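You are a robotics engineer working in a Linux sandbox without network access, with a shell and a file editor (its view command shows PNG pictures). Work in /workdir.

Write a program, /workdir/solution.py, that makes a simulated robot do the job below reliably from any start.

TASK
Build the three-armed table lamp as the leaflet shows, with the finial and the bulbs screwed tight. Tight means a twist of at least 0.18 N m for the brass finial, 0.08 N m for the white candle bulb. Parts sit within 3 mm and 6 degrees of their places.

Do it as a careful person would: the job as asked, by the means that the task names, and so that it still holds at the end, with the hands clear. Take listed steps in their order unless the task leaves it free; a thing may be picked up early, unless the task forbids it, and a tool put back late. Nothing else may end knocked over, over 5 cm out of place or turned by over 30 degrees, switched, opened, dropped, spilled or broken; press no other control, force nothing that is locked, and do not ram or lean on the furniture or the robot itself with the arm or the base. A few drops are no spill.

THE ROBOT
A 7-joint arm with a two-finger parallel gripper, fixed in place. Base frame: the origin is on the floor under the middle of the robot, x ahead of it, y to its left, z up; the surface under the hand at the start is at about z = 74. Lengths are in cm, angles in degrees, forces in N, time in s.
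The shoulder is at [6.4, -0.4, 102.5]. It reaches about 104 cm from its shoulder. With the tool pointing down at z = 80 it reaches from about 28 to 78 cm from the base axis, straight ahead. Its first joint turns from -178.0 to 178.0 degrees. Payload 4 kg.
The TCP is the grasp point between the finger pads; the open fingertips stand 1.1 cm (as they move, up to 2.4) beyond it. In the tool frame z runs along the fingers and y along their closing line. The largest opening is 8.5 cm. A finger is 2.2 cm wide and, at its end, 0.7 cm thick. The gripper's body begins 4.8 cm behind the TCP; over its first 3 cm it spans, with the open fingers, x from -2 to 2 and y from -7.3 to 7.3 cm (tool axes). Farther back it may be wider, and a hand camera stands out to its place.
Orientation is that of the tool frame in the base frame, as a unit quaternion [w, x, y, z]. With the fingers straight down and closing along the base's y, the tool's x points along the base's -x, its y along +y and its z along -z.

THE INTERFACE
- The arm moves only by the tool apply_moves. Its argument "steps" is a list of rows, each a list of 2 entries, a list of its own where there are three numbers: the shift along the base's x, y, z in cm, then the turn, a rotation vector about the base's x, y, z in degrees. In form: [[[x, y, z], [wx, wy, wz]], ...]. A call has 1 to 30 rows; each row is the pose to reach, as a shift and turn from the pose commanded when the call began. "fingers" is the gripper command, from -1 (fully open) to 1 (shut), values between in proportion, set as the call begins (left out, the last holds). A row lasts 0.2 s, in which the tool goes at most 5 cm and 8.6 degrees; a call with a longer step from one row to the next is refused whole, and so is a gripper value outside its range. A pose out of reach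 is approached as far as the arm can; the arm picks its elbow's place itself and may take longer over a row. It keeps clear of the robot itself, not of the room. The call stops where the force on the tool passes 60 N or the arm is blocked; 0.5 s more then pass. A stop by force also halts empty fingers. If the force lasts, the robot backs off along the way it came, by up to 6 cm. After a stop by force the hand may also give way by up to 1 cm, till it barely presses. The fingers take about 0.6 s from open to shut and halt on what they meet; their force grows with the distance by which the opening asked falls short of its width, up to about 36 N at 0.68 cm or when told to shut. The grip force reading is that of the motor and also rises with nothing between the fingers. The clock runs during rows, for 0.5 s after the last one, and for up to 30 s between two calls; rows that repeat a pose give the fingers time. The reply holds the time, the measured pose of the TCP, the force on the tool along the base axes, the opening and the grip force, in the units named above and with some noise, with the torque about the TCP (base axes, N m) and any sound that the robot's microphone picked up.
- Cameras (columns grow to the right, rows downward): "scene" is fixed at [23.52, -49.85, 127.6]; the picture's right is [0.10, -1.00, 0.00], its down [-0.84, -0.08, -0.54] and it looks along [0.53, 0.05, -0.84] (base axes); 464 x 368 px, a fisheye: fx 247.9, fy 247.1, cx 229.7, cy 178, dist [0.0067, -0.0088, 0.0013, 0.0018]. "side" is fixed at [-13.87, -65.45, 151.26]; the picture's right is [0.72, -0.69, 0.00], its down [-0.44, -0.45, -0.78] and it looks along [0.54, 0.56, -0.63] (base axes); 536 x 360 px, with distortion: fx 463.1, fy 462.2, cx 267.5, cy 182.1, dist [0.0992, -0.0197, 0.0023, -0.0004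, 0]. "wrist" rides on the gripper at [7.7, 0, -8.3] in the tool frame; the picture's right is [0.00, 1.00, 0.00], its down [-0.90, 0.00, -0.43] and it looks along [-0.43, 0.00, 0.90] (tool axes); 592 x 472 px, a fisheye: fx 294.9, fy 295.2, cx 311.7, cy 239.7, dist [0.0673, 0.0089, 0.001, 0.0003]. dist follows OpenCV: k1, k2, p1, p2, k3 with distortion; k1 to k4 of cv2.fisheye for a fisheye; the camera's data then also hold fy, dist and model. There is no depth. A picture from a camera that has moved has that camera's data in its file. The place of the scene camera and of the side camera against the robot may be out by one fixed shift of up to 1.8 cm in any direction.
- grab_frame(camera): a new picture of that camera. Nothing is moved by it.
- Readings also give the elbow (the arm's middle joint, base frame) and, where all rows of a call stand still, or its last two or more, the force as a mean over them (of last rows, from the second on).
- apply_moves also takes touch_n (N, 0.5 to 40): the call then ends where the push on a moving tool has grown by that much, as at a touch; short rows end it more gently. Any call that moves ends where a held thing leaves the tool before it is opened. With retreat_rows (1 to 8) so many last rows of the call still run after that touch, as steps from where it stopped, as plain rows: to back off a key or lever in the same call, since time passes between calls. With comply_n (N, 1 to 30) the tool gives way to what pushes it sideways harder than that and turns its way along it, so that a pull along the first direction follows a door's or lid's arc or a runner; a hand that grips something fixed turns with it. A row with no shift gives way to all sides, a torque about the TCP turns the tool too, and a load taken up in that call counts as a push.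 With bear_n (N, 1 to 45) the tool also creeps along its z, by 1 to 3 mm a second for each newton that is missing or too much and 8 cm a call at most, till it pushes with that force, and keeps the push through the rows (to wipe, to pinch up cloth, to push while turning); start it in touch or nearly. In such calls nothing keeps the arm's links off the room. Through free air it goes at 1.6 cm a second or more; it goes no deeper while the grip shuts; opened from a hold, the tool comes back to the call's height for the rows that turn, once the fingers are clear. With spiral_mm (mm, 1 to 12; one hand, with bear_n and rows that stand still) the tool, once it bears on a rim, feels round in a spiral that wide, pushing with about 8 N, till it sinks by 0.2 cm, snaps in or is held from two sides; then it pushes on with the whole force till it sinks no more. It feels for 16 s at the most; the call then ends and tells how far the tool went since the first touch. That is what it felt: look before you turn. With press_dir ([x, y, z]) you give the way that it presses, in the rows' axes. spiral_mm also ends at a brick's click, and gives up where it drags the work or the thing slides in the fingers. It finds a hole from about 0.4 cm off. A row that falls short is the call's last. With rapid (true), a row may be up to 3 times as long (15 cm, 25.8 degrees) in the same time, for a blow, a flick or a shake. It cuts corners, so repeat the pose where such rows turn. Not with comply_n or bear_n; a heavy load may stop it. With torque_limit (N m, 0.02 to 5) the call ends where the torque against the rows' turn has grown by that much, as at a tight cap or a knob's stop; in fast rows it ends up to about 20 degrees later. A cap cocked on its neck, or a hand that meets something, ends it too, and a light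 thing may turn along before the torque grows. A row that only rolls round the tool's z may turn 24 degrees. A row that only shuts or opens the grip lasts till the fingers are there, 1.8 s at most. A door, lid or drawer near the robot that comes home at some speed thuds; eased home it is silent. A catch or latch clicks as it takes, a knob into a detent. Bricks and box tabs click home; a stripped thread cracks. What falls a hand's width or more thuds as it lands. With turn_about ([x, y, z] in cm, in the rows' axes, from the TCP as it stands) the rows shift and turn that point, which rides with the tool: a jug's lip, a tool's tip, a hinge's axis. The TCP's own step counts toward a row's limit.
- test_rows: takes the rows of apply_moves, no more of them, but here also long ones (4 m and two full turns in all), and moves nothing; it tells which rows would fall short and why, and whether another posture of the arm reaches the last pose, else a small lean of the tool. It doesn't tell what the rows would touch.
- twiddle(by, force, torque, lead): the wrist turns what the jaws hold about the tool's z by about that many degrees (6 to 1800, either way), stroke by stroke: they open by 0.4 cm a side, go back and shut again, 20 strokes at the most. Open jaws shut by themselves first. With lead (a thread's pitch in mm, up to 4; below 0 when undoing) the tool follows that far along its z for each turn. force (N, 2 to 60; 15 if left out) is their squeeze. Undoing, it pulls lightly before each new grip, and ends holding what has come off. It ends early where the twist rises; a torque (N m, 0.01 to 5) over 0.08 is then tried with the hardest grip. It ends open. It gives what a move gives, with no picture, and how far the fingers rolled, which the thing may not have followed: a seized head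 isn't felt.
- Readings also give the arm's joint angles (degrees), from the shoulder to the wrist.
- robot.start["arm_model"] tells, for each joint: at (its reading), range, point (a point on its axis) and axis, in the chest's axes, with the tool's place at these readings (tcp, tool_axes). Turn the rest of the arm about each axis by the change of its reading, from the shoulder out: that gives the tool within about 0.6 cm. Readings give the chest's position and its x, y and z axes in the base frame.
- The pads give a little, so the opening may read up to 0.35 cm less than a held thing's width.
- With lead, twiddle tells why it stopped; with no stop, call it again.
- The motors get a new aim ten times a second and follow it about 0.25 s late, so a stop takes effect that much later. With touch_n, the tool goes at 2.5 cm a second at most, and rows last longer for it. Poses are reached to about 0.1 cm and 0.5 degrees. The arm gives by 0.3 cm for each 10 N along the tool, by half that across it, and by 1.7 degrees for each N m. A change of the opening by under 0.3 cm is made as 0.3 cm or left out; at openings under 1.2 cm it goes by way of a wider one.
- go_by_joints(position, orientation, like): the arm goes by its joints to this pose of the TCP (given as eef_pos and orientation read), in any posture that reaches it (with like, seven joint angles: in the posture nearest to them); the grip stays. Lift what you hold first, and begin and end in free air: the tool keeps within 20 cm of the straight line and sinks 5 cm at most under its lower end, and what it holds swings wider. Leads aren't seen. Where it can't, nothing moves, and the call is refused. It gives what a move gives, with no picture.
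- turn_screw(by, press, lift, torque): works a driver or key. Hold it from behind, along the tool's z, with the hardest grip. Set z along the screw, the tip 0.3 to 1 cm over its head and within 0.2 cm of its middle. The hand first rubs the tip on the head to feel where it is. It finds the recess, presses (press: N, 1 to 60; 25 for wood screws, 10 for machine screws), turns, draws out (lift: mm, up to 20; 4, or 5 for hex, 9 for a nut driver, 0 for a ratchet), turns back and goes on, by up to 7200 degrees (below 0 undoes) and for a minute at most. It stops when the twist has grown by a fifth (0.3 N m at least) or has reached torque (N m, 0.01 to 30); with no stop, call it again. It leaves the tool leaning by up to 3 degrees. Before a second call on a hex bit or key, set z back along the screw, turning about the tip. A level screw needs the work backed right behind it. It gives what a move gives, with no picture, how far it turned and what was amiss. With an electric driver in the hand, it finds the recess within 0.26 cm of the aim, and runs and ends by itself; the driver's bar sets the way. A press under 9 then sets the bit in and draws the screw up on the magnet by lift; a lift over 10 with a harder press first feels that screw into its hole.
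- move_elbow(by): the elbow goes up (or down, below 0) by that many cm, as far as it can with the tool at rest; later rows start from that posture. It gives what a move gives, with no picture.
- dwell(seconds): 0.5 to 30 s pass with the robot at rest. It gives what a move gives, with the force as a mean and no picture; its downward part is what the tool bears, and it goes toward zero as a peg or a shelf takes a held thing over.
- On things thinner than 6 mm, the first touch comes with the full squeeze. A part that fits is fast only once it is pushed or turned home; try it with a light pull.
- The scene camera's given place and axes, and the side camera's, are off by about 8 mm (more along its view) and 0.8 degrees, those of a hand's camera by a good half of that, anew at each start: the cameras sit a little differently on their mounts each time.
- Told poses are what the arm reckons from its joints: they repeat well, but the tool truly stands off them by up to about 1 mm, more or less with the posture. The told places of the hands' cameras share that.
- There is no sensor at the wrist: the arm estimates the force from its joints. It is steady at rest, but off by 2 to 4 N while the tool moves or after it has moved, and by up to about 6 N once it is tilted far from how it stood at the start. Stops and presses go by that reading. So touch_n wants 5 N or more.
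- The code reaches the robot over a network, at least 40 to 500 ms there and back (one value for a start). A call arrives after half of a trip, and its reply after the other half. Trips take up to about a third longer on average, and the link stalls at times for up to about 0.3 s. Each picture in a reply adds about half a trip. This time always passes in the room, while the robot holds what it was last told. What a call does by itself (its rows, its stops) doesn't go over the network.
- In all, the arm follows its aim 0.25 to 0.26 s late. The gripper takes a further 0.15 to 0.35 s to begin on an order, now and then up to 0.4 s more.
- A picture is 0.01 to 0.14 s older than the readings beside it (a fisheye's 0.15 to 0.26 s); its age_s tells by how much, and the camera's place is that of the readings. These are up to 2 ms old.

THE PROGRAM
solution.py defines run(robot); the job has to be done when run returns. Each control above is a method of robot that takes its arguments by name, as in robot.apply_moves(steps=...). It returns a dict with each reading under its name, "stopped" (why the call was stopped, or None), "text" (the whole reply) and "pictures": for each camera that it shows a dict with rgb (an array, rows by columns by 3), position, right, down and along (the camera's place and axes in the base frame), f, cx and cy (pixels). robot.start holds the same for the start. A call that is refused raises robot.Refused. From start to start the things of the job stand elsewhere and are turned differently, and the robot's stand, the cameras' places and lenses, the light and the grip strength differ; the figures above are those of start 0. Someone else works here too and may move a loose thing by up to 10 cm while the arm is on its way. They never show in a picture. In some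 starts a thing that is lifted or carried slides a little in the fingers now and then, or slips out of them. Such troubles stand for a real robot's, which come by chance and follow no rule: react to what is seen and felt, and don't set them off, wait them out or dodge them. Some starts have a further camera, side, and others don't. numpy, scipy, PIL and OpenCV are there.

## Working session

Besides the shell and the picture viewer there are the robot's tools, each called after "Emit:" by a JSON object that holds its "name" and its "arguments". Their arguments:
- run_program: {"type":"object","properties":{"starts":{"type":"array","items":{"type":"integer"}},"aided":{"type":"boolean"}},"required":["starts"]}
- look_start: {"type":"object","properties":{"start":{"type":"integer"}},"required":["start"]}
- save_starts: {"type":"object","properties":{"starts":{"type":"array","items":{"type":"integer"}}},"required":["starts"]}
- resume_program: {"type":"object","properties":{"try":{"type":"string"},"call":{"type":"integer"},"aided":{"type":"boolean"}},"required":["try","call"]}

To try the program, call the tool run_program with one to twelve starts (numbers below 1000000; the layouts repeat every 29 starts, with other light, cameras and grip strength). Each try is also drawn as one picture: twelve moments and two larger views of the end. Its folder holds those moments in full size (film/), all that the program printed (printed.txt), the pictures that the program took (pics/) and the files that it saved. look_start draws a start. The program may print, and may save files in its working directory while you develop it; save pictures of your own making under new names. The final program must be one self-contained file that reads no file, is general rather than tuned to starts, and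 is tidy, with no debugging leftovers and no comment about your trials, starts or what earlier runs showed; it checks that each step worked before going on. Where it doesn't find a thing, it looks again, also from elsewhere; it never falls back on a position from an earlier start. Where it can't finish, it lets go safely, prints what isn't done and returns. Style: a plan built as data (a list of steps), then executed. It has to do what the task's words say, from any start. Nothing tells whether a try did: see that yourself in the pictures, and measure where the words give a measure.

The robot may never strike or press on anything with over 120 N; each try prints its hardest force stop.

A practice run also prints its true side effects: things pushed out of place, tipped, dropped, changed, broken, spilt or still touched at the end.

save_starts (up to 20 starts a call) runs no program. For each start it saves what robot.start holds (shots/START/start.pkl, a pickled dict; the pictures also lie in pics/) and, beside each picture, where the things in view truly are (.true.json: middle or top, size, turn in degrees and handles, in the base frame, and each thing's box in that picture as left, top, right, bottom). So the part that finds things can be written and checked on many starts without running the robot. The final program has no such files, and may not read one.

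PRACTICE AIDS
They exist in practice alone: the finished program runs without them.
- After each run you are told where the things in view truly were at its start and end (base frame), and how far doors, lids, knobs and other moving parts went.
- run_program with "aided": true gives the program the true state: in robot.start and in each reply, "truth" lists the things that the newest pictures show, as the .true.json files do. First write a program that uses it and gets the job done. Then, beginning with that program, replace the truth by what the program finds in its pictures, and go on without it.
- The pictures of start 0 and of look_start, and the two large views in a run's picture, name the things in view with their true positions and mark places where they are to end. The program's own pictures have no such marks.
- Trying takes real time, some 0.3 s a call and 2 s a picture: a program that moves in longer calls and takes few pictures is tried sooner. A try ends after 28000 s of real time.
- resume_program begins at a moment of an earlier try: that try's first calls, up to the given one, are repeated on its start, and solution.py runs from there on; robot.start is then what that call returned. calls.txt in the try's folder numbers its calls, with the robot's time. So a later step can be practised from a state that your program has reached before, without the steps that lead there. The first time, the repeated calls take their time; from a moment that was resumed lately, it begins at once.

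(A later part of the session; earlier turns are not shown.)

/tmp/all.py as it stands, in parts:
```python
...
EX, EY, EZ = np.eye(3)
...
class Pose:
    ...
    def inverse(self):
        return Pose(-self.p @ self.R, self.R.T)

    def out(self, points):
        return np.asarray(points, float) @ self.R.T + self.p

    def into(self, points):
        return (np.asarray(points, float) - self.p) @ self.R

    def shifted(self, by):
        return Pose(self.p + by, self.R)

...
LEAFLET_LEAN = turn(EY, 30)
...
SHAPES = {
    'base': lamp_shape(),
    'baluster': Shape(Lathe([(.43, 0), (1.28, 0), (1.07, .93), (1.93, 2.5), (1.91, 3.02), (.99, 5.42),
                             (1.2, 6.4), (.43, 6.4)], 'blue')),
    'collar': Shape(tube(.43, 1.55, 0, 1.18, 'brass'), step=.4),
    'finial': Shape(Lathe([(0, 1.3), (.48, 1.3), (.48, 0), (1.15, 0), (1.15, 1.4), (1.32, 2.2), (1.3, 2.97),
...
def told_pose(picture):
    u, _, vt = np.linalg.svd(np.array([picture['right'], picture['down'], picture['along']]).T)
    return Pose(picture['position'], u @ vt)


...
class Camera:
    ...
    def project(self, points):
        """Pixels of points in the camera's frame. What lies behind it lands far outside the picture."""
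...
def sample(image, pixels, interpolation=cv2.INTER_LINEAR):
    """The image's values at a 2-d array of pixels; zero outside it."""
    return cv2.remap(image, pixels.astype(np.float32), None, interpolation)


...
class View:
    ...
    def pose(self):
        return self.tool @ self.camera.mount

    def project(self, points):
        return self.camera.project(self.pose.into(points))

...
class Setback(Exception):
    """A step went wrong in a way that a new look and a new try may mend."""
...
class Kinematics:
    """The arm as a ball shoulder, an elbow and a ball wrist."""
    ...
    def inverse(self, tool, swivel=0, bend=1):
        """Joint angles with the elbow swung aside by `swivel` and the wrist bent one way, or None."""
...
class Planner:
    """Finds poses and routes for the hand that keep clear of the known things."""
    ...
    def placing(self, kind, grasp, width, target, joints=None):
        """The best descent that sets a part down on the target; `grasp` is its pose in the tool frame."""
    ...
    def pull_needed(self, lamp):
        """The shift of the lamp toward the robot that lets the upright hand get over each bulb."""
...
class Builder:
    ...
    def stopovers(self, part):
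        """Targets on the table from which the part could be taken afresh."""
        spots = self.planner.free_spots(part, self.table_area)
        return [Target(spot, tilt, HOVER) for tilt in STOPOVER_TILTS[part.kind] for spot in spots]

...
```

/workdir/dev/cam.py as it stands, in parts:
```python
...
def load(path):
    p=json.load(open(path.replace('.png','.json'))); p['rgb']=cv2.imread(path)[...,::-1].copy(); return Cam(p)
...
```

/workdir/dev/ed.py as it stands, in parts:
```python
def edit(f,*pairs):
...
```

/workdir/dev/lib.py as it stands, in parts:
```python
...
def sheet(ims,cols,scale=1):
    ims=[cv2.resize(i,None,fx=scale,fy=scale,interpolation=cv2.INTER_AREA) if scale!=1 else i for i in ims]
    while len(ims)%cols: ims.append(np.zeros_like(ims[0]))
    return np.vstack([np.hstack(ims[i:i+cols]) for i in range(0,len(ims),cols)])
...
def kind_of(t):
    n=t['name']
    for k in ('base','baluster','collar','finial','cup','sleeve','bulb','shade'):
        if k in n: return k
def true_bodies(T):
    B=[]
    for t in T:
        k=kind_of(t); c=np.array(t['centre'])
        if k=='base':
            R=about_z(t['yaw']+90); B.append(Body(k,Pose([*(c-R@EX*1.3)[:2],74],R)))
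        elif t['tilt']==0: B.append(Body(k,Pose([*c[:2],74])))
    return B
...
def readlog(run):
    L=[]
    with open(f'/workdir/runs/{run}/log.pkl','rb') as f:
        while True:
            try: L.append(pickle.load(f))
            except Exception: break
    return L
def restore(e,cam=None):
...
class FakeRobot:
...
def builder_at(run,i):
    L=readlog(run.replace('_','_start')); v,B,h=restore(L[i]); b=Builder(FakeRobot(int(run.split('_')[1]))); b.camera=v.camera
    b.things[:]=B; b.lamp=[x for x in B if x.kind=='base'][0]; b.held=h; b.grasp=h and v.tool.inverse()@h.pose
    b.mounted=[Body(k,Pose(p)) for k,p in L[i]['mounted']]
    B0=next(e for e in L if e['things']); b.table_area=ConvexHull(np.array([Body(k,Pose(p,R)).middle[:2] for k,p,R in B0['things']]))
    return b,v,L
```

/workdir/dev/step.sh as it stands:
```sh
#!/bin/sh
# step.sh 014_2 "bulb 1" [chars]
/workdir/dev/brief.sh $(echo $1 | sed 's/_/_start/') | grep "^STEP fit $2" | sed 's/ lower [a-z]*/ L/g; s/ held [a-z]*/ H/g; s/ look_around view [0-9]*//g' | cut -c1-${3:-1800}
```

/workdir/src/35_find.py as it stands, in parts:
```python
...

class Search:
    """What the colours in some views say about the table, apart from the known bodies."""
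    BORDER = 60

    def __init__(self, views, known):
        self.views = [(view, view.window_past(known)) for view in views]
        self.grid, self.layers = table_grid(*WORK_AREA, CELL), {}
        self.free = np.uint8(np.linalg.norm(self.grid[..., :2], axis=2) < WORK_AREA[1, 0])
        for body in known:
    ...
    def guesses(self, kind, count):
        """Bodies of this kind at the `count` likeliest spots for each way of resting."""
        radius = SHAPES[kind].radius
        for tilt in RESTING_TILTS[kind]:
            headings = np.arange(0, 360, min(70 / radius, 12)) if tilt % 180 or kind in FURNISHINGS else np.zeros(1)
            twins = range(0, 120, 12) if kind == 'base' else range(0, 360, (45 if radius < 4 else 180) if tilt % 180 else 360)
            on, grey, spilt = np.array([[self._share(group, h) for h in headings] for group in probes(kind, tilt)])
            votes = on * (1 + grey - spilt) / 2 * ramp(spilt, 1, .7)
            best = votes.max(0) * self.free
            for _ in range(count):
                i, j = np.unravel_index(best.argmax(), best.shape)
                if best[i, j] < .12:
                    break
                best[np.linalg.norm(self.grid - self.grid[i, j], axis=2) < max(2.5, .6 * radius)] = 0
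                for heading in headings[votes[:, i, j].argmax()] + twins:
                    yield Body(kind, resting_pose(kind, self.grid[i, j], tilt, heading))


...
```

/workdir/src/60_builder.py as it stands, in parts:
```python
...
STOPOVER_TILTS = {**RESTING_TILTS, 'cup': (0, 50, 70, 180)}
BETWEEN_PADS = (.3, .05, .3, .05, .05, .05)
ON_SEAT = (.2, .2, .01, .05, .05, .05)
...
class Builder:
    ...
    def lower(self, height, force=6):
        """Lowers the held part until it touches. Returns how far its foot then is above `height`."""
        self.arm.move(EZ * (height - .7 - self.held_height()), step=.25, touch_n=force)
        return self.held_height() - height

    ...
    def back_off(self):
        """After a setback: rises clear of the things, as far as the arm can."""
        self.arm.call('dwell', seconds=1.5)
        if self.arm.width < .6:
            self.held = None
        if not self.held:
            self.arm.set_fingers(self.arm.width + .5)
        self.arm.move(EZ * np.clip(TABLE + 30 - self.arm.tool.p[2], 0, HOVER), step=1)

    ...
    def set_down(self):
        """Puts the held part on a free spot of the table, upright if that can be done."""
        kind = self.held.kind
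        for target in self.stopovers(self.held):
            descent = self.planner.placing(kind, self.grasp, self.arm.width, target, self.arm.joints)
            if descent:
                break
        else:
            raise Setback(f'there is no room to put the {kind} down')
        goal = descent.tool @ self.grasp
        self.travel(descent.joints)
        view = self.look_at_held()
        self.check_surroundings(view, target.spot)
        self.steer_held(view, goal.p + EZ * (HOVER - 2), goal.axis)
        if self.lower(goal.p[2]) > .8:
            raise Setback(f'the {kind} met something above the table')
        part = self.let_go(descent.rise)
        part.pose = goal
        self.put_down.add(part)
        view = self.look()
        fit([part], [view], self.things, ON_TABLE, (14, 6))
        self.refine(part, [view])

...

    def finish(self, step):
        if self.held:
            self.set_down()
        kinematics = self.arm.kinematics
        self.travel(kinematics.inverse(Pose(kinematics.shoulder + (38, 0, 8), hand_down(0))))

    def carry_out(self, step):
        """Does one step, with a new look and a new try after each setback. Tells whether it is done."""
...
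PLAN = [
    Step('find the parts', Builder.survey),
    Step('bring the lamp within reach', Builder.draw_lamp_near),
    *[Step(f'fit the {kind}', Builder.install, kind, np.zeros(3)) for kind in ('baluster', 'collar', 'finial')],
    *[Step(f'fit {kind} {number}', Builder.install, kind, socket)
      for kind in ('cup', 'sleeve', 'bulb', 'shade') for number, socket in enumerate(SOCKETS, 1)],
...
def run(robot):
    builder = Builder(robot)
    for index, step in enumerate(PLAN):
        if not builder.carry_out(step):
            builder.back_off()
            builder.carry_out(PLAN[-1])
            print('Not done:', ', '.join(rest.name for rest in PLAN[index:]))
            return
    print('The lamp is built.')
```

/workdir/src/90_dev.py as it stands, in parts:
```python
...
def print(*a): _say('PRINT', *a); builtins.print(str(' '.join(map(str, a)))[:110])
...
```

```bash
cd /workdir && ls runs | tail -20; ls runs/015_start10; cat dev/brief.sh; cat dev/lib.py; cat dev/stat.py; dev/step.sh 015_10 "the finial" 3000
```

```text
011_start9
012_start0
012_start6
013_start0
014_start1
014_start12
014_start17
014_start2
014_start20
014_start3
014_start4
014_start5
014_start7
014_start9
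015_start0
015_start10
015_start11
015_start14
015_start6
015_start8
calls.txt
film
film.png
log.pkl
out.txt
pics
printed.txt
solution.py
#!/bin/sh
# brief.sh run : condensed log
grep -v "^   c[0-9]* \(apply\|go_by\|dwell\)" /workdir/runs/$1/out.txt | sed 's/   c[0-9]* view \([0-9]*\).*/ v\1/; s/   c[0-9]* twidd [0-9.]* \[[^,]*,[^,]*, \([0-9.]*\).*rolled.: \([0-9]*\).*/ tw \1 \2/; s/refine /r:/; s/  */ /g; s/\[ /[/g; s/ \]/]/g; s/\([^0-9]\)0\./\1./g' | tr -d '\n' | sed 's/STEP/\nSTEP/g'; echo
import os; os.environ['OMP_NUM_THREADS']='1'; os.environ['OPENBLAS_NUM_THREADS']='1'
import glob,pickle,sys,time,json
_src=''.join(open(f).read() for f in sorted(glob.glob('/workdir/src/[1-8]*.py')))
open('/tmp/all.py','w').write(_src)
exec(compile(_src,'/tmp/all.py','exec'))
np.set_printoptions(suppress=True,precision=2,linewidth=200)
def sheet(ims,cols,scale=1):
    ims=[cv2.resize(i,None,fx=scale,fy=scale,interpolation=cv2.INTER_AREA) if scale!=1 else i for i in ims]
    while len(ims)%cols: ims.append(np.zeros_like(ims[0]))
    return np.vstack([np.hstack(ims[i:i+cols]) for i in range(0,len(ims),cols)])
def tool_of(r): return Pose(r['eef_pos'], Rotation.from_quat(np.roll(r['orientation'], -1)).as_matrix())
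def load11(s):
    st=pickle.load(open(f'/workdir/shots/{s}/start.pkl','rb')); L=pickle.load(open(f'/workdir/runs/011_start{s}/log.pkl','rb'))
    cam=Camera(st['pictures']['wrist'],tool_of(st)); V=[]
    T={}
    for l in L:
        if l[0]=='again': continue
        v=View(cam,l[3],8.5); v.rgb=l[3]['rgb']; V.append(v)
        for t in l[2].get('truth',[]): T[tuple(t['centre'])]=t
    return st,cam,V,list(T.values())
def draw(v,bodies,others=None,scale=1,crop=None):
    im=cv2.resize(v.rgb[...,::-1],None,fx=scale,fy=scale,interpolation=cv2.INTER_CUBIC)
    for b in bodies:
        P,T,N=b.edges(v.pose.p,.012*np.linalg.norm(b.middle-v.pose.p)); ok=v.sees(P+.03*N+.1*unit(v.pose.p-P),others or bodies)
        for p in (v.project(P[ok])+.5)*scale-.5: cv2.circle(im,tuple(int(x) for x in np.rint(p)),0 if scale<3 else 1,(0,255,0),-1)
    return im
def kind_of(t):
    n=t['name']
    for k in ('base','baluster','collar','finial','cup','sleeve','bulb','shade'):
        if k in n: return k
def true_bodies(T):
    B=[]
    for t in T:
        k=kind_of(t); c=np.array(t['centre'])
        if k=='base':
            R=about_z(t['yaw']+90); B.append(Body(k,Pose([*(c-R@EX*1.3)[:2],74],R)))
        elif t['tilt']==0: B.append(Body(k,Pose([*c[:2],74])))
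    return B
def load11c(s):
    st,cam,V,T=load11(s); p,R,vs,bs=pickle.load(open('/workdir/dev/cal11.pkl','rb'))[s]
    cam.mount=Pose(p,R)
    for v,t in zip(V,vs): v.tool=Pose(*t); v.window=cam.window(8.5)
    return st,cam,V,T,[Body(k,Pose(p,R)) for k,p,R in bs]
def loadw(s):
    st,cam,V,T=load11(s); p,R,bs=pickle.load(open(f'/workdir/dev/world{s}.pkl','rb')); cam.mount=Pose(p,R)
    for v in V: v.window=cam.window(8.5)
    return st,cam,V,T,[Body(k,Pose(p,R)) for k,p,R in bs]
def paintim(v):
    C=dict(brass=(0,160,255),pink=(180,100,255),blue=(255,80,0),white=(255,255,255),wood=(40,90,40),black=(90,0,90),grey=(90,90,90))
    return np.clip(sum(p[...,None]*np.array(C[k]) for k,p in v.paints.items())*(.3+.7*v.window[...,None]),0,255).astype(np.uint8)
def crop(v,b,others,size=260):
    t=v.trace(b,others,0)
    uv=v.project(b.skin); c=(uv.min(0)+uv.max(0))/2; h=np.ptp(uv,axis=0).max()/2+5; k=size/(2*h)
    M=np.array([[k,0,size/2-k*c[0]],[0,k,size/2-k*c[1]]]); im=cv2.warpAffine(np.ascontiguousarray(v.rgb[...,::-1]),M,(size,size),flags=cv2.INTER_CUBIC)
    if t is not None:
        for p,o,s in zip(v.project(t.points),t.offset,t.strength):
            cv2.circle(im,tuple(int(x) for x in np.rint(M@[*p,1])),1,(255,0,0) if s<.3 else (0,255,0) if abs(o)<.9 else (0,0,255),-1)
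    return im
def plan_im(B,extra=(),k=3):
    im=np.full((int(115*k),int(140*k),3),245,np.uint8); f=lambda P:np.rint(np.c_[(75-P[:,1])*k,(115-P[:,0])*k]).astype(np.int32)
    C=dict(leaflet=(200,200,200),base=(120,160,160),rack=(120,180,220),baluster=(255,0,0),collar=(0,160,200),finial=(0,80,200),cup=(0,200,255),sleeve=(0,160,0),bulb=(60,60,60),shade=(160,120,255))
    for r in (30,72): cv2.circle(im,tuple(int(x) for x in f(np.array([[6,0.]]))[0]),int(r*k),(200,200,255))
    for b in B:
        for p in f(b.skin): cv2.circle(im,tuple(int(x) for x in p),1 if b.kind in FURNISHINGS else 0,C[b.kind],-1)
    for P in extra:
        for p in f(P): cv2.circle(im,tuple(int(x) for x in p),0,(0,0,255),-1)
    return im
def readlog(run):
    L=[]
    with open(f'/workdir/runs/{run}/log.pkl','rb') as f:
        while True:
            try: L.append(pickle.load(f))
            except Exception: break
    return L
def restore(e,cam=None):
    p=dict(e['picture']); p['rgb']=cv2.imdecode(p['rgb'],1)
    if cam is None: cam=Camera(p,Pose()); cam.told=Pose(*e['told']); cam.mount=Pose(*e['mount'])
    v=View(cam,p,e['width']); v.rgb=p['rgb']
    B=[Body(k,Pose(a,R)) for k,a,R in e['things']]
    for b in B:
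        if b.kind=='base' and e['mounted']: b.shape=Shape(*b.shape.solids,*[Lathe(s.a,s.paint,at) for k,at in e['mounted'] for s in SHAPES[k].solids])
    h=e['held'] and Body(e['held'][0],Pose(*e['held'][1:]))
    return v,B,h
def marked(v,B,scale=1):
    im=cv2.resize(v.rgb[...,::-1],None,fx=scale,fy=scale,interpolation=cv2.INTER_CUBIC)
    for b in B:
        t=v.trace(b,B,0)
        if t is not None:
            for p,o,s in zip((v.project(t.points)+.5)*scale-.5,t.offset,t.strength):
                cv2.circle(im,tuple(int(x) for x in np.rint(p)),1,(255,0,0) if s<.3 else (0,255,0) if abs(o)<1 else (0,0,255),-1)
    return im
class FakeRobot:
    class Refused(Exception): pass
    def __init__(s,n): s.start=pickle.load(open(f'/workdir/shots/{n%29}/start.pkl','rb'))
def builder_at(run,i):
    L=readlog(run.replace('_','_start')); v,B,h=restore(L[i]); b=Builder(FakeRobot(int(run.split('_')[1]))); b.camera=v.camera
    b.things[:]=B; b.lamp=[x for x in B if x.kind=='base'][0]; b.held=h; b.grasp=h and v.tool.inverse()@h.pose
    b.mounted=[Body(k,Pose(p)) for k,p in L[i]['mounted']]
    B0=next(e for e in L if e['things']); b.table_area=ConvexHull(np.array([Body(k,Pose(p,R)).middle[:2] for k,p,R in B0['things']]))
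    return b,v,L
import sys,re,glob,collections,numpy as np
np.set_printoptions(suppress=True,precision=2,linewidth=200)
L=collections.defaultdict(list); H=collections.defaultdict(list)
for f in sorted(glob.glob(f'/workdir/runs/{sys.argv[1]}_start*/out.txt')):
    T=open(f).read(); row=[]
    for blk in T.split('STEP ')[3:]:
        m=re.match(r'fit (?:the )?(\w+) ?(\d)?',blk)
        if not m: continue
        k=m.group(1); lo=[float(x) for x in re.findall(r'lower \w+ (\S+)',blk)]
        if lo: L[k].append(lo[-1])
        n=len(lo)-blk.count('  set_down view'); tag=(f'x{n}' if n>1 else '')+'S'*blk.count('  set_down view')+'!'*blk.count('PRINT fit')+('~snd' if 'sound' in blk else '')
        if tag: row.append(k[:3]+(m.group(2) or '')+tag)
        for h in re.findall(r'held \w+ (.*)',blk):
            v=[float(x) for x in re.findall(r'-?\d+\.?\d*',h)]
            if len(v)==15: H[k].append(v)
    print(f.split('/')[-2][4:],' '.join(row),T.strip().split('\n')[-1][:30])
for k in L:
    h=np.array(H[k]); print(k,'lower',np.percentile(L[k],[0,10,50,90,100]),'agree',np.percentile(h[:,6],[0,10,50]),'free',np.percentile(h[:,14],[0,10,50]),'dx,dz',np.median(h[:,[8,10]],0),np.percentile(abs(h[:,[8,10]]),90,axis=0))
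STEP fit the finial c234 491.4 544 94 pick finial [69.67 -17.95 75.36] [-.92 -.39 .1] cost 5.1 lean 10 v48 r:finial [.05 -.01 .] [.81 81.] v49 r:finial [-.03 -.01 .] [.62 103.] v50 grasp [2.42 -.01 2.1] [-55.01 .27 -16.01] deliver view 51 v51 H [2.52 .07 2.23] [-52.04 -.27 -23.96] .75 UNSURE r:base [.03 .04 -.] [.56 212.] set_down view 52PRINT fit the finial: there is no room to put the finial down found [] set_down view 62PRINT fit the finial: there is no room to put the finial down found [] set_down view 72PRINT fit the finial: there is no room to put the finial down found [] set_down view 82PRINT fit the finial: there is no room to put the finial down found [] set_down view 92PRINT fit the finial: there is no room to put the finial down found [] set_down view 102PRINT fit the finial: there is no room to put the finial down found [] set_down view 112PRINT fit the finial: there is no room to put the finial down found [] set_down view 122PRINT fit the finial: there is no room to put the finial down
```

```bash
cd /workdir && cat > dev/stat.py <<'E'
import sys,re,glob,collections,numpy as np
np.set_printoptions(suppress=True,precision=2,linewidth=200)
L=collections.defaultdict(list); H=collections.defaultdict(list)
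for f in sorted(glob.glob(f'/workdir/runs/{sys.argv[1]}_start*/out.txt')):
    T=open(f).read(); row=[]
    for blk in T.split('STEP ')[3:]:
        m=re.match(r'fit (?:the )?(\w+) ?(\d)?',blk)
        if not m: continue
        k=m.group(1); lo=[float(x) for x in re.findall(r'lower \w+ (\S+)',blk)]
        if lo: L[k].append(lo[-1])
        n=len(lo)-blk.count('  set_down view'); tag=(f'x{n}' if n>1 else '')+'S'*blk.count('  set_down view')+'!'*blk.count('PRINT fit')+('U' if 'UNSURE' in blk else '')+('~snd' if 'sound' in blk else '')
        if tag: row.append(k[:3]+(m.group(2) or '')+tag)
        for h in re.findall(r'held \w+ (.*)',blk):
            v=[float(x) for x in re.findall(r'-?\d+\.?\d*',h)]
            if len(v)==7: H[k].append(v)
    print(f.split('/')[-2][4:],' '.join(row),T.strip().split('\n')[-1][:30])
for k in L:
    h=np.array(H[k]); print(k,'lower',np.percentile(L[k],[0,10,50,90,100]),'agree',np.percentile(h[:,6],[0,10,50]))
E
python3 dev/stat.py 015; grep -h "MESS\|PRINT" runs/015_start*/out.txt | cut -c1-160; cat dev/exp_drop.py
```

```text
start0 colx40SU cup1! sle1x5 bul3S END 1781 167
start10 balS finSSSSSSSS!!!!!!!!U END 1281 159
start11 bul2S bul3S sha2!! END 1857 189
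start14 colx5 bul3S END 1590 147
start6 balSS sle2x2 bul3S END 1848 170
start8 bul3S END 1739 163
baluster lower [-0.08 -0.07 -0.02  0.04  0.08] agree [0.71 0.74 0.82]
collar lower [0.01 0.01 0.05 0.07 0.08] agree [0.73 0.74 0.88]
finial lower [-0.16 -0.13 -0.02  0.05  0.07] agree [0.28 0.32 0.6 ]
cup lower [-0.04 -0.04  0.    0.07  0.07] agree [0.72 0.76 0.83]
sleeve lower [-0.06 -0.01  0.04  0.08  0.09] agree [0.59 0.62 0.69]
bulb lower [0.09 0.12 0.17 0.22 0.23] agree [0.2  0.31 0.48]
shade lower [-0.06 -0.04 -0.01  0.03  0.07] agree [0.68 0.69 0.81]
MESS baluster 92 True
MESS collar 90 True
MESS cup 115 False
MESS sleeve 90 False
MESS shade 90 True
PRINT fit cup 1: the cup is not where it should be
PRINT The lamp is built.
MESS baluster 92 True
MESS collar 90 True
MESS cup 115 False
MESS sleeve 90 False
MESS shade 90 True
MESS baluster 180 True
MESS shade 180 False
PRINT fit the finial: there is no room to put the finial down
PRINT fit the finial: there is no room to put the finial down
PRINT fit the finial: there is no room to put the finial down
PRINT fit the finial: there is no room to put the finial down
PRINT fit the finial: there is no room to put the finial down
PRINT fit the finial: there is no room to put the finial down
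PRINT fit the finial: there is no room to put the finial down
PRINT fit the finial: there is no room to put the finial down
PRINT stand clear: there is no room to put the finial down
PRINT stand clear: there is no room to put the finial down
PRINT stand clear: there is no room to put the finial down
PRINT stand clear: there is no room to put the finial down
PRINT stand clear: there is no room to put the finial down
PRINT stand clear: there is no room to put the finial down
PRINT stand clear: there is no room to put the finial down
PRINT stand clear: there is no room to put the finial down
PRINT Not done: fit the finial, fit cup 1, fit cup 2, fit cup 3, fit sleeve 1, fit sleeve 2, fit sleeve 3, fit bulb 1, fit bulb 2, fit bulb 3, fit shade 1, fit 
MESS baluster 92 True
MESS collar 90 True
MESS cup 115 False
MESS sleeve 90 False
MESS shade 90 True
MESS baluster 180 False
MESS shade 180 False
PRINT fit shade 2: a move ended early: the held thing left the tool; the commanded pose is now the measured one
PRINT fit shade 2: a straight move ended early: stopped in row 5: the held thing left the tool; the commanded pose is now the measured one
PRINT The lamp is built.
MESS baluster 92 True
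MESS collar 90 True
MESS cup 115 False
MESS sleeve 90 False
MESS shade 90 True
PRINT The lamp is built.
MESS baluster 92 True
PRINT mess collar 90: the fingers closed to 0.0 cm on the collar
MESS collar 90 True
MESS cup 115 False
MESS sleeve 90 False
MESS shade 90 True
MESS baluster 180 True
MESS shade 180 False
PRINT The lamp is built.
MESS baluster 92 True
MESS collar 90 True
MESS cup 115 False
MESS sleeve 90 False
MESS shade 90 True
PRINT The lamp is built.

def _mess(kind, tilt):
    def act(b, step):
        if b.held: b.set_down()
        if any(p.kind == kind and abs(angle_between(p.pose.axis, EZ) - (180 if tilt > 100 else tilt)) < 10 for p in b.things): return
        old = STOPOVER_TILTS[kind]; STOPOVER_TILTS[kind] = (tilt,)
        try:
            P = sorted([p for p in b.things if p.kind == kind], key=lambda p: p.pose.axis[2])
            _say('MESS', kind, tilt, b.set_aside(P[:1] if tilt == 180 else P))
        finally: STOPOVER_TILTS[kind] = old; b.put_down.clear()
    return Step(f'mess {kind} {tilt}', act)
_run2 = run
def run(robot):
    v = int(robot.start['pictures']['scene']['position'][0] * 100) % 2
    _say('VARIANT', v)
    PLAN[2:2] = ([_mess('baluster', 92), _mess('collar', 90), _mess('cup', 115), _mess('sleeve', 90), _mess('shade', 90)]
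                 + ([_mess('baluster', 180), _mess('shade', 180)] if v else []))
    _run2(robot)
```

```bash
cd /workdir && python3 dev/crops.py 420 3 015_10:50,51,52 2>&1 | tail -3; cat dev/crops.py dev/show.py
```

```text
import sys; sys.path.insert(0,'/workdir/dev')
from lib import *
# crops.py size cols run:i,j,k ... : the held part, or the thing nearest the TCP
ims=[]
for a in sys.argv[3:]:
    run,ii=a.split(':'); L=readlog(run.replace('_','_start'))
    for i in map(int,ii.split(',')):
        v,B,h=restore(L[i]); b=h or min([b for b in B if b.kind!='base'],key=lambda b:np.linalg.norm((b.middle-v.tool.p)[:2]))
        im=crop(v,b,B,int(sys.argv[1])); cv2.putText(im,f'{run}:{i} {L[i]["who"]}',(4,14),0,.5,(0,255,255)); ims.append(im)
cv2.imwrite('/workdir/v/s.png',sheet(ims,int(sys.argv[2])))
import sys; sys.path.insert(0,'/workdir/dev')
from lib import *
# show.py scale cols run:i,j,k ...
ims=[]
for a in sys.argv[3:]:
    run,ii=a.split(':'); L=readlog(run.replace('_','_start'))
    for i in map(int,ii.split(',')):
        v,B,h=restore(L[i]); im=marked(v,B+([h] if h else []),float(sys.argv[1])); cv2.putText(im,f'{run}:{i} {L[i]["who"]}',(4,14),0,.5,(0,255,255)); ims.append(im)
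cv2.imwrite('/workdir/v/s.png',sheet(ims,int(sys.argv[2])))
```

View /workdir/v/s.png

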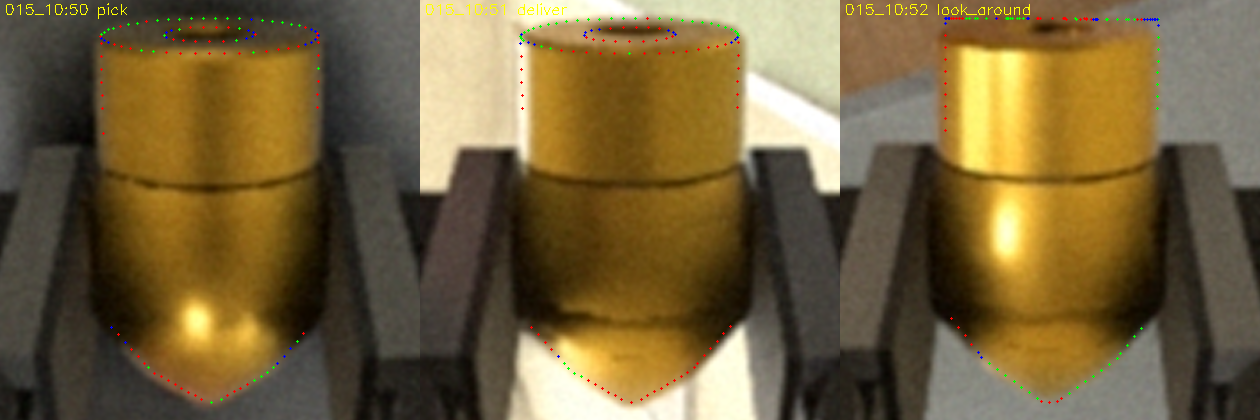

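```bash
cd /workdir && dev/step.sh 015_0 "the collar" 1800; dev/step.sh 015_14 "the collar" 1000; dev/step.sh 015_0 "sleeve 1" 1000; cat > /tmp/a.py <<'E'
import sys; sys.path.insert(0,'/workdir/dev')
from lib import *
b,v,L=builder_at('015_10',52)
for t in b.stopovers(b.held):
    for up in (0,.3,.6,1):
        d=b.planner.placing('finial',b.grasp,v.width,t._replace(spot=t.spot+EZ*up))
        print(t,up,d and round(d.cost,1))
E
timeout 300 python3 /tmp/a.py
```

```text
STEP fit the collar c146 289.4 377 74 pick collar [63.15 -17.31 75.55] [-.87 -.49 .] cost 4.7 lean 40 v31 r:collar [.04 .01 -.] [.81 64.] v32 r:collar [-.01 -.01 -.] [.81 84.] v33 grasp [.34 .06 1.89] [-43.91 -.65 -36.8] deliver view 34 v34 H [. .07 2.46] [-44.51 -.43 -36.08] .88  r:base [-.02 .01 -.04] [.64 443.] v35 H [. .07 2.46] [-44.51 -.43 -36.08] .89  r:base [. .01 -.05] [.62 536.] v36 H [. .07 2.46] [-44.51 -.43 -36.08] .88  r:base [.02 -.02 -.03] [.63 536.] L 2.3 L 2.3 L 2.29 L 2.29 L 2.29 L 2.28 L 2.28 L 2.28 L 2.28 L 2.28 L 2.28 L 2.28 L 2.27 L 2.26 L 2.26 L 2.26 L 2.27 L 2.27 L 2.27 L 2.27 L 2.26 L 2.26 L 2.27 L 2.28 L 2.27 L 2.27 L 2.28 L 2.28 L 2.29 L 2.29 L 2.26 L 2.26 L 2.27 L 2.27 set_down view 37 v37 H [.29 .06 1.99] [-44.05 -.27 -36.63] .9 UNSURE L -.13 v38 r:collar [.01 -. -.] [.74 64.] pick collar [58.97 10.98 75.55] [-.26 -.97 .] cost 4.9 lean 30 v39 r:collar [.01 . -.] [.64 64.] v40 r:collar [-.01 -.01 -.] [.52 87.] v41 grasp [.55 .07 1.77] [-49.67 -.16 -28.57] deliver view 42 v42 H [.55 .07 1.77] [-49.67 -.16 -28.57] .77  r:base [-.01 -. -.] [.68 383.] v43 H [.55 .07 1.77] [-49.67 -.16 -28.57] .77  r:base [-. .02 -.02] [.61 484.] v44 H [.55 .07 1.77] [-49.67 -.16 -28.57] .77  r:base [-.01 . -.03] [.62 484.] L 2.3 L .89 L .91 L .9 L .9 L .05 v45 r:base [-.01 -.02 .] [.66 320.] r:collar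 [.06 .15 .] [.77 101.]
STEP fit the collar c147 295.5 392 77 pick collar [49.28 23.06 75.55] [.39 -.92 -.] cost 4.9 lean 40 v32 r:collar [-.04 .03 -.] [.74 40.] v33 r:collar [.02 .01 -.] [.67 54.] v34 grasp [.35 -.14 1.92] [-43.8 -.03 -36.94] deliver view 35 v35 H [.35 -.14 1.92] [-43.8 -.03 -36.94] .88  r:base [.03 -.01 -.03] [.67 454.] v36 H [.35 -.14 1.92] [-43.8 -.03 -36.94] .89  r:base [.02 .03 -.03] [.67 570.] v37 H [.35 -.14 1.92] [-43.8 -.03 -36.94] .85  r:base [.02 .01 -.03] [.66 570.] L 2.23 L 2.13 L 2.31 L 2.31 L .01 v38 r:base [. -.01 -.02] [.66 378.] r:collar [.04 -.08 .] [.86 98.]
STEP fit sleeve 1 c457 931.4 954 108 pick sleeve [33.33 -19.73 75.94] [-. . 1.] cost 1.0 lean 0 v86 r:sleeve [-.03 -. -.] [.91 96.] v87 r:sleeve [.01 -.01 -.] [.93 123.] v88 grasp [-.04 .01 4.12] [.13 -.1 -57.3] deliver view 89 v89 H [-.04 .01 4.12] [.13 -.1 -57.3] .75  r:base [.08 .04 -.] [.86 390.] v90 H [-.04 .01 4.12] [.13 -.1 -57.3] .77  r:base [-.01 .01 .] [.9 379.] L 3.96 L 3.97 L 4.03 L 4.03 L -.06 v91 r:base [-.01 .03 -.] [.82 409.] r:sleeve [.05 .08 -.] [.94 85.]
Target(spot=array([ 51., -33.,  74.]), tilt=0, rise=12) 0 None
Target(spot=array([ 51., -33.,  74.]), tilt=0, rise=12) 0.3 None
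Target(spot=array([ 51., -33.,  74.]), tilt=0, rise=12) 0.6 None
Target(spot=array([ 51., -33.,  74.]), tilt=0, rise=12) 1 None
Target(spot=array([55., 11., 74.]), tilt=0, rise=12) 0 None
Target(spot=array([55., 11., 74.]), tilt=0, rise=12) 0.3 None
Target(spot=array([55., 11., 74.]), tilt=0, rise=12) 0.6 None
Target(spot=array([55., 11., 74.]), tilt=0, rise=12) 1 None
Target(spot=array([57., 21., 74.]), tilt=0, rise=12) 0 None
Target(spot=array([57., 21., 74.]), tilt=0, rise=12) 0.3 None
Target(spot=array([57., 21., 74.]), tilt=0, rise=12) 0.6 None
Target(spot=array([57., 21., 74.]), tilt=0, rise=12) 1 None
Target(spot=array([ 51., -33.,  74.]), tilt=84, rise=12) 0 None
Target(spot=array([ 51., -33.,  74.]), tilt=84, rise=12) 0.3 -1.1
Target(spot=array([ 51., -33.,  74.]), tilt=84, rise=12) 0.6 -1.1
Target(spot=array([ 51., -33.,  74.]), tilt=84, rise=12) 1 -1.2
Target(spot=array([55., 11., 74.]), tilt=84, rise=12) 0 None
Target(spot=array([55., 11., 74.]), tilt=84, rise=12) 0.3 -0.5
Target(spot=array([55., 11., 74.]), tilt=84, rise=12) 0.6 -0.6
Target(spot=array([55., 11., 74.]), tilt=84, rise=12) 1 -0.7
Target(spot=array([57., 21., 74.]), tilt=84, rise=12) 0 None
Target(spot=array([57., 21., 74.]), tilt=84, rise=12) 0.3 -0.2
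Target(spot=array([57., 21., 74.]), tilt=84, rise=12) 0.6 -0.2
Target(spot=array([57., 21., 74.]), tilt=84, rise=12) 1 -0.3
```

```bash
cd /workdir && grep "PRINT" runs/01[234]_start*/out.txt | grep -v "lamp is built" | sed 's/runs.//; s/.out.txt:PRINT//' | cut -c1-130 | uniq -c; cat > /tmp/a.py <<'E'
import sys; sys.path.insert(0,'/workdir/dev')
from lib import *
for f in sorted(glob.glob('/workdir/runs/01[45]_start*')):
    L=readlog(f.split('/')[-1]); last=None; out=[]
    for i,e in enumerate(L):
        for t in e['truth'] or []:
            if kind_of(t)=='base':
                c=np.array([*t['centre'][:2],t['yaw']])
                if last is None or np.linalg.norm((c-last)*(1,1,.1))>.4: out.append((i,e['who'],c.round(1).tolist())); last=c
    print(f[-11:],out)
E
timeout 300 python3 /tmp/a.py
```

```text
      1 012_start0 fit the finial: the finial is not where it should be
      1 012_start0 fit cup 1: the cup does not go down on its seat
      1 012_start0 fit bulb 1: the bulb does not go down on its seat
      5 012_start0 fit bulb 2: go_by_joints was refused: it found no way there; nothing moved
      1 012_start0 Not done: fit bulb 2, fit bulb 3, fit shade 1, fit shade 2, fit shade 3, stand clear
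      2 012_start6 fit bulb 1: go_by_joints was refused: it found no way there; nothing moved
      1 012_start6 fit bulb 1: the base is not where it should be
      5 012_start6 fit bulb 3: go_by_joints was refused: it found no way there; nothing moved
      1 012_start6 Not done: fit bulb 3, fit shade 1, fit shade 2, fit shade 3, stand clear
      1 014_start17 fit cup 2: the fingers closed to 0.0 cm on the cup
      1 014_start17 fit bulb 3: the bulb is not where it should be
      2 014_start17 fit bulb 3: the bulb does not go down on its seat
      1 014_start17 fit bulb 3: the bulb is not where it should be
      1 014_start17 fit bulb 3: no bulb was found
      1 014_start17 Not done: fit bulb 3, fit shade 1, fit shade 2, fit shade 3, stand clear
      1 014_start2 fit bulb 1: the bulb does not go down on its seat
      1 014_start2 fit bulb 1: the bulb is not where it should be
      1 014_start2 fit bulb 3: the bulb does not go down on its seat
      1 014_start20 fit cup 1: the fingers closed to 0.0 cm on the cup
      1 014_start3 fit the baluster: the baluster is not where it should be
      1 014_start3 fit bulb 3: the bulb is not where it should be
      2 014_start4 fit bulb 1: the bulb does not go down on its seat
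      1 014_start4 fit bulb 2: the bulb is not where it should be
      1 014_start4 fit shade 2: a straight move ended early: stopped in row 6: the held thing left the tool; the commanded pose is now the
      1 014_start5 fit the collar: a straight move ended early: stopped in row 12: the held thing left the tool; the commanded pose is now
      1 014_start5 fit cup 3: a straight move ended early: stopped in row 11: the held thing left the tool; the commanded pose is now the 
      1 014_start7 fit the finial: the finial is not where it should be
      1 014_start7 fit shade 3: a straight move ended early: stopped in row 7: the held thing left the tool; the commanded pose is now the
      1 014_start9 fit bulb 3: the bulb is not where it should be
/014_start1 [(0, 'look_around', [56.6, -4.5, -88.0])]
014_start12 [(0, 'look_around', [70.9, 3.8, 14.0]), (11, 'draw_lamp_near', [66.2, 3.6, 17.0])]
014_start17 [(0, 'look_around', [71.7, -1.7, -99.0]), (11, 'draw_lamp_near', [67.8, -1.8, -104.0])]
/014_start2 [(0, 'look_around', [55.1, -3.0, -93.0])]
014_start20 [(0, 'look_around', [72.0, 6.4, -96.0]), (11, 'draw_lamp_near', [67.4, 5.9, -99.0])]
/014_start3 [(0, 'look_around', [55.4, 7.2, 2.0])]
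/014_start4 [(0, 'look_around', [56.7, -9.8, -93.0])]
/014_start5 [(0, 'look_around', [40.5, 5.5, 54.0]), (33, 'deliver', [40.3, 5.7, 57.0])]
/014_start7 [(0, 'look_around', [67.5, 4.3, 84.0])]
/014_start9 [(0, 'look_around', [59.6, -4.5, -70.0])]
/015_start0 [(0, 'look_around', [54.3, -5.0, -90.0])]
015_start10 [(0, 'look_around', [65.4, -5.7, -91.0])]
015_start11 [(0, 'look_around', [54.8, 31.7, 12.0])]
015_start14 [(0, 'look_around', [53.6, -4.5, -100.0])]
/015_start6 [(0, 'look_around', [62.4, -0.8, -81.0])]
/015_start8 [(0, 'look_around', [66.5, 9.2, -91.0])]
```

```bash
cd /workdir && grep -h twidd runs/015_start0/out.txt | cut -c1-330; ls shots | wc -l; cat > /tmp/a.py <<'E'
import sys; sys.path.insert(0,'/workdir/dev')
from lib import *
for s in range(32):
    try: r=FakeRobot(0); r.start=pickle.load(open(f'/workdir/shots/{s}/start.pkl','rb'))
    except Exception: continue
    T={}
    for f in glob.glob(f'/workdir/shots/{s}/**/*.true.json',recursive=True):
        j=json.load(open(f)); j=j if isinstance(j,list) else j.get('things',j)
        for t in j: T[t['name'],tuple(t['centre'])]=t
    B=[b for b in true_bodies([t for t in T.values() if kind_of(t)=='base'])]
    k=Kinematics(r.start); p=Planner(k,B)
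    print(s,B[0].pose.p[:2],k.shoulder,round(np.linalg.norm(p.pull_needed(B[0])),2),end=' | ' if s%2==0 else '\n')
E
timeout 300 python3 /tmp/a.py
```

```text
   c327 twidd 613.6 [53.0, -4.99, 91.14]  F [-0.6, -0.3, -0.4] w 4.12 j [26, 36, 51, 95, -31, 63, -142]  {'fingers rolled': 1030.0, 'strokes': 6}
   c328 twidd 686.2 [52.97, -4.94, 91.04]  F [-0.6, -1.0, 0.3] w 4.12 j [32, 41, 62, 95, -38, 68, -176]  {'fingers rolled': 940.0, 'strokes': 6}
   c329 twidd 721.8 [53.01, -4.99, 90.95]  F [-1.0, 0.1, -0.3] w 4.12 j [7, 30, 19, 94, -10, 57, -39] STOP the twist at the wrist rose to the torque asked for {'fingers rolled': 193.0, 'strokes': 4}
   c583 twidd 1212.9 [60.81, -5.08, 88.42]  F [-0.3, 1.3, 0.8] w 4.83 j [18, 46, 46, 79, -35, 69, -144]  {'fingers rolled': 1030.0, 'strokes': 6}
   c584 twidd 1236.3 [60.81, -5.09, 88.45]  F [-0.5, -0.3, 1.0] w 4.81 j [-8, 41, -4, 78, 2, 61, 25] STOP the twist at the wrist rose to the torque asked for {'fingers rolled': 32.0, 'strokes': 2}
   c625 twidd 1379.2 [49.19, 1.76, 88.32]  F [0.3, -1.0, 1.6] w 4.88 j [37, 35, 52, 104, -33, 58, -145]  {'fingers rolled': 1030.0, 'strokes': 6}
   c626 twidd 1402.0 [49.14, 1.78, 88.36]  F [-0.7, 0.1, 0.9] w 4.88 j [14, 28, 17, 104, -10, 50, -28] STOP the twist at the wrist rose to the torque asked for {'fingers rolled': 22.0, 'strokes': 2}
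   c697 twidd 1584.8 [49.11, -11.76, 88.41]  F [0.3, -0.4, 0.4] w 4.81 j [21, 38, 56, 103, -36, 59, -141]  {'fingers rolled': 1030.0, 'strokes': 6}
   c698 twidd 1607.5 [49.1, -11.77, 88.41]  F [-1.1, -0.4, 0.5] w 4.81 j [-3, 29, 18, 102, -12, 50, -25] STOP the twist at the wrist rose to the torque asked for {'fingers rolled': 22.0, 'strokes': 2}
32
0 [53. -5.] [  6.01   0.   102.49] 0.0 | 1 [55.3  -4.55] [  6.01   0.01 102.5 ] 0.0
2 [53.8  -2.93] [  6.     0.   102.47] 0.0 | 3 [55.45  5.9 ] [  6.     0.   102.48] 0.0
4 [55.4  -9.73] [  6.01   0.   102.49] 0.0 | 5 [41.55  4.74] [  5.99   0.01 102.48] 0.0
6 [61.12 -1.  ] [  6.     0.   102.48] 0.0 | 7 [68.79  4.16] [  5.99   0.   102.5 ] 0.0
8 [65.2   9.22] [  5.99   0.01 102.49] 0.0 | 9 [58.38 -4.94] [  6.03   0.01 102.48] 0.0
10 [64.1  -5.68] [  5.99   0.   102.47] 0.0 | 11 [55.07 30.43] [  6.     0.   102.46] 0.0
12 [71.21  2.54] [  6.02  -0.01 102.46] 4.95 | 13 [59.63 -1.93] [  6.    -0.01 102.49] 0.0
14 [52.32 -4.27] [  6.02   0.01 102.49] 0.0 | 15 [53. -5.] [  6.    -0.01 102.48] 0.0
16 [63.6  -5.03] [  6.    -0.02 102.48] 0.0 | 17 [70.42 -1.5 ] [  6.01   0.01 102.48] 4.45
18 [66.24  5.52] [  6.     0.   102.48] 0.0 | 19 [53. 10.] [  5.99  -0.02 102.49] 0.0
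20 [70.71  6.54] [  6.     0.   102.48] 4.95 | 21 [65.51 -5.92] [  6.    -0.01 102.48] 0.0
22 [60.7  10.81] [  6.01   0.   102.47] 0.0 | 23 [60.07 12.79] [  6.     0.   102.47] 0.0
24 [51.8 -7.8] [  5.98  -0.01 102.5 ] 0.0 | 25 [63. 10.] [  6.01  -0.01 102.46] 0.0
26 [62.89  0.66] [  6.    -0.02 102.48] 0.0 | 27 [63.6  -6.91] [  6.01   0.   102.48] 0.0
28 [52.17  8.  ] [  6.01   0.02 102.48] 0.0 | 29 [53. -5.] [  6.01   0.01 102.49] 0.0
30 [55.3  -4.55] [  5.99  -0.01 102.49] 0.0 | 31 [53.8  -2.93] [  6.02   0.03 102.48] 0.0
```

```bash
cd /workdir/dev && cat ed.py && python3 - <<'E'
from ed import edit
edit('60_builder.py',
('''        kind = self.held.kind
        for target in self.stopovers(self.held):
            descent = self.planner.placing(kind, self.grasp, self.arm.width, target, self.arm.joints)
            if descent:
                break
        else:
            raise Setback(f'there is no room to put the {kind} down')
        goal = descent.tool @ self.grasp
''','''        kind = self.held.kind
        for gap, target in itertools.product(RELEASE_GAPS, self.stopovers(self.held)):
            raised = target._replace(spot=target.spot + EZ * gap)
            descent = self.planner.placing(kind, self.grasp, self.arm.width, raised, self.arm.joints)
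            if descent:
                break
        else:
            raise Setback(f'there is no room to put the {kind} down')
        goal = (descent.tool @ self.grasp).shifted(-EZ * gap)
'''),
("if self.lower(goal.p[2]) > .8:","if self.lower(goal.p[2] + gap) > .8:"),
("BETWEEN_PADS = ","""# How far over the table a part may be let go, where the fingertips stand out below it.
RELEASE_GAPS = (0, .4, .8, 1.5)
BETWEEN_PADS = """),
('''    def finish(self, step):
        if self.held:''','''    def finish(self, step):
        self.back_off()
        if self.held:'''),
('''            builder.back_off()
            builder.carry_out(PLAN[-1])''','''            builder.carry_out(PLAN[-1])'''),
('"""After a setback: rises clear of the things, as far as the arm can."""','"""Rises clear of the things, as far as the arm can."""'),
)
edit('35_find.py',
('''            twins = range(0, 120, 12) if kind == 'base' else range(0, 360, (45 if radius < 4 else 180) if tilt % 180 else 360)
''',''),
('''                for heading in headings[votes[:, i, j].argmax()] + twins:''','''                for heading in headings[votes[:, i, j].argmax()] + like_turns(kind, tilt):'''),
('''class Search:''','''def like_turns(kind, tilt):
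    """The turns of a resting thing about the vertical that its colours don't tell apart."""
    if kind == 'base':
        return np.arange(0, 120, 12)
    return np.arange(0, 360, 45 if SHAPES[kind].radius < 4 else 180) if tilt % 180 else np.zeros(1)


class Search:'''))
E
cd /workdir; cat > /tmp/a.py <<'E'
import sys; sys.path.insert(0,'/workdir/dev')
from lib import *
ims=[]
for f in sorted(glob.glob('/workdir/runs/01[45]_start*')):
    L=readlog(f.split('/')[-1]); best=None
    e0=L[12]; v,B,h=restore(e0); leaf=[b for b in B if b.kind=='leaflet']
    if not leaf: print(f,'no leaflet'); continue
    leaf=leaf[0]; cam=v.camera
    u,w=np.meshgrid(np.linspace(21,-21,420),np.linspace(30,0,300))
    P=leaf.pose.out(np.stack([0*u,u,w],2)@LEAFLET_LEAN.T)
    C=P[[0,0,-1,-1],[0,-1,-1,0]]
    for e in L:
        ps=told_pose(e['picture'])@cam.told.inverse()@cam.mount; uv=cam.project(ps.into(C))
        if (uv>0).all() and (uv<cam.size[::-1]).all() and not e['held']:
            a=cv2.contourArea(uv.astype(np.float32))
            if not best or a>best[0]: best=(a,e)
    if not best: continue
    v,_,_=restore(best[1],cam); im=sample(v.rgb,v.project(P),cv2.INTER_CUBIC)[...,::-1].copy(); cv2.putText(im,f[-7:],(4,14),0,.5,(0,0,255)); ims.append(im)
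cv2.imwrite('/workdir/v/s.png',sheet(ims,4,.9))
E
timeout 500 python3 /tmp/a.py
```

```text
def edit(f,*pairs):
    f='/workdir/src/'+f; s=open(f).read()
    for p in pairs:
        if len(p)==2:
            assert p[0] in s,(f,p[0]); s=s.replace(p[0],p[1],1)
        else:
            a=s.index(p[0]); b=s.index(p[1],a); s=s[:a]+p[2]+s[b:]
    open(f,'w').write(s)
```

View /workdir/v/s.png

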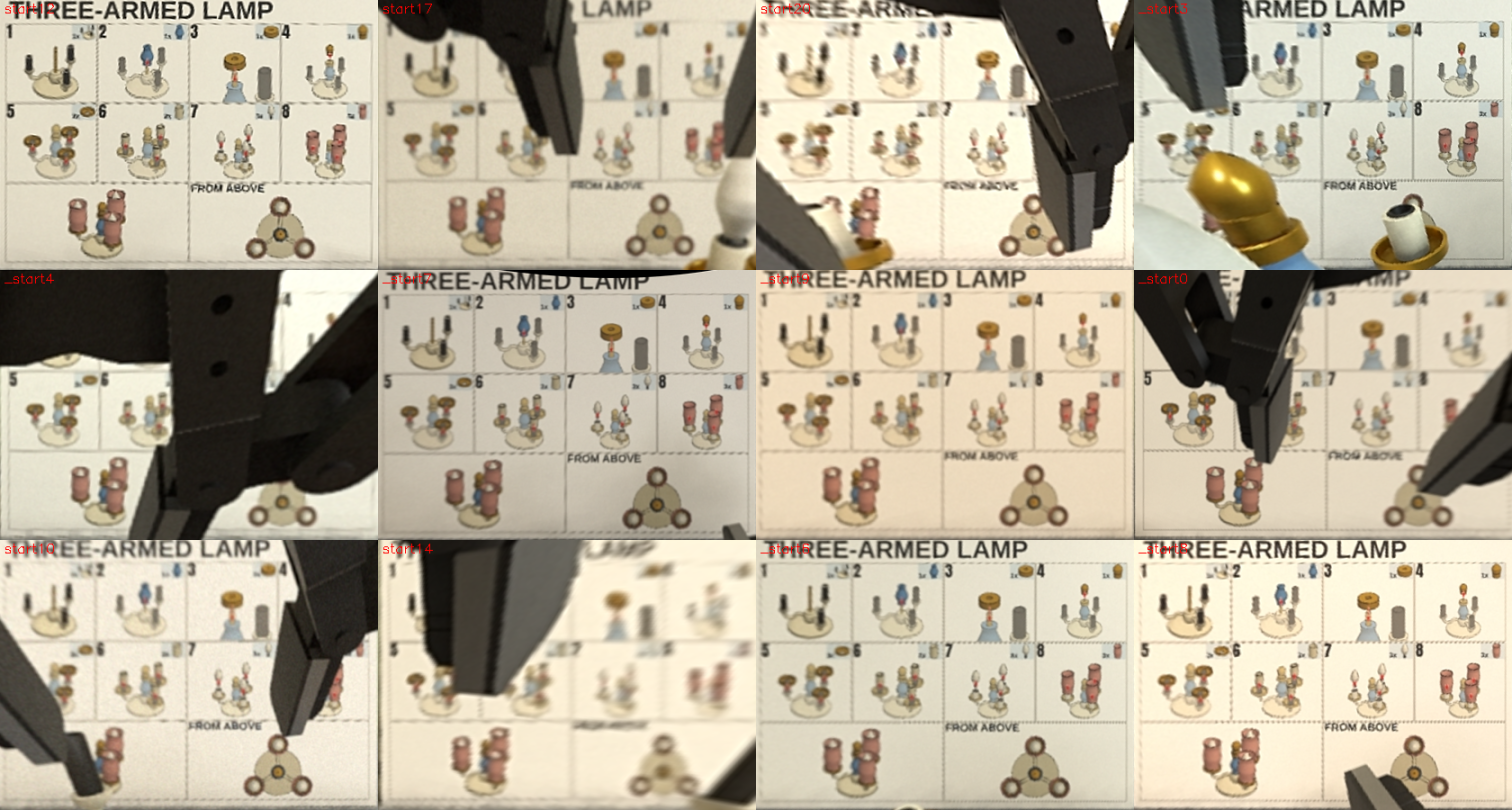

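```bash
cd /workdir && grep -n "twiddle" runs/015_start0/calls.txt | cut -c1-120 | head; cat > solution.py <<'E'
import numpy as np
def probe(robot, name):
    r = robot.apply_moves(steps=[[[0,0,0],[0,0,0]]], fingers=1)
    r = robot.dwell(seconds=1); print(name, 'gripped', r['width'], r['ft_torque'])
    for sign, n in ((-1, 7), (1, 26)):
        out = []
        for i in range(n):
            robot.apply_moves(steps=[[[0,0,0],[0,0,sign*(.4 if i < 16 else 3)]]])
            r = robot.dwell(seconds=.5); out.append(round(r['ft_torque'][2], 3))
        print(name, 'tighten' if sign < 0 else 'undo', out)
def run(robot):
    print(robot.start['text'][:700])
    probe(robot, 'bulb')
    r = robot.apply_moves(steps=[[[0,0,0],[0,0,0]]], fingers=-.1)
    r = robot.apply_moves(steps=[[[0,0,k],[0,0,0]] for k in range(1, 9)])
    d = np.array([53.0, -4.99, 0]) - r['eef_pos']; d[2] = 0
    r = robot.apply_moves(steps=[[(d*k/5).tolist(),[0,0,0]] for k in range(1, 6)])
    h = 90.95 - r['eef_pos'][2]
    r = robot.apply_moves(steps=[[[0,0,h*k/8],[0,0,0]] for k in range(1, 9)], touch_n=8)
    probe(robot, 'finial')
E
```

```text
327:327 613.6 s twiddle
328:328 686.2 s twiddle
329:329 721.8 s twiddle
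583:583 1212.9 s twiddle
584:584 1236.3 s twiddle
625:625 1379.2 s twiddle
626:626 1402.0 s twiddle
697:697 1584.8 s twiddle
698:698 1607.5 s twiddle
```

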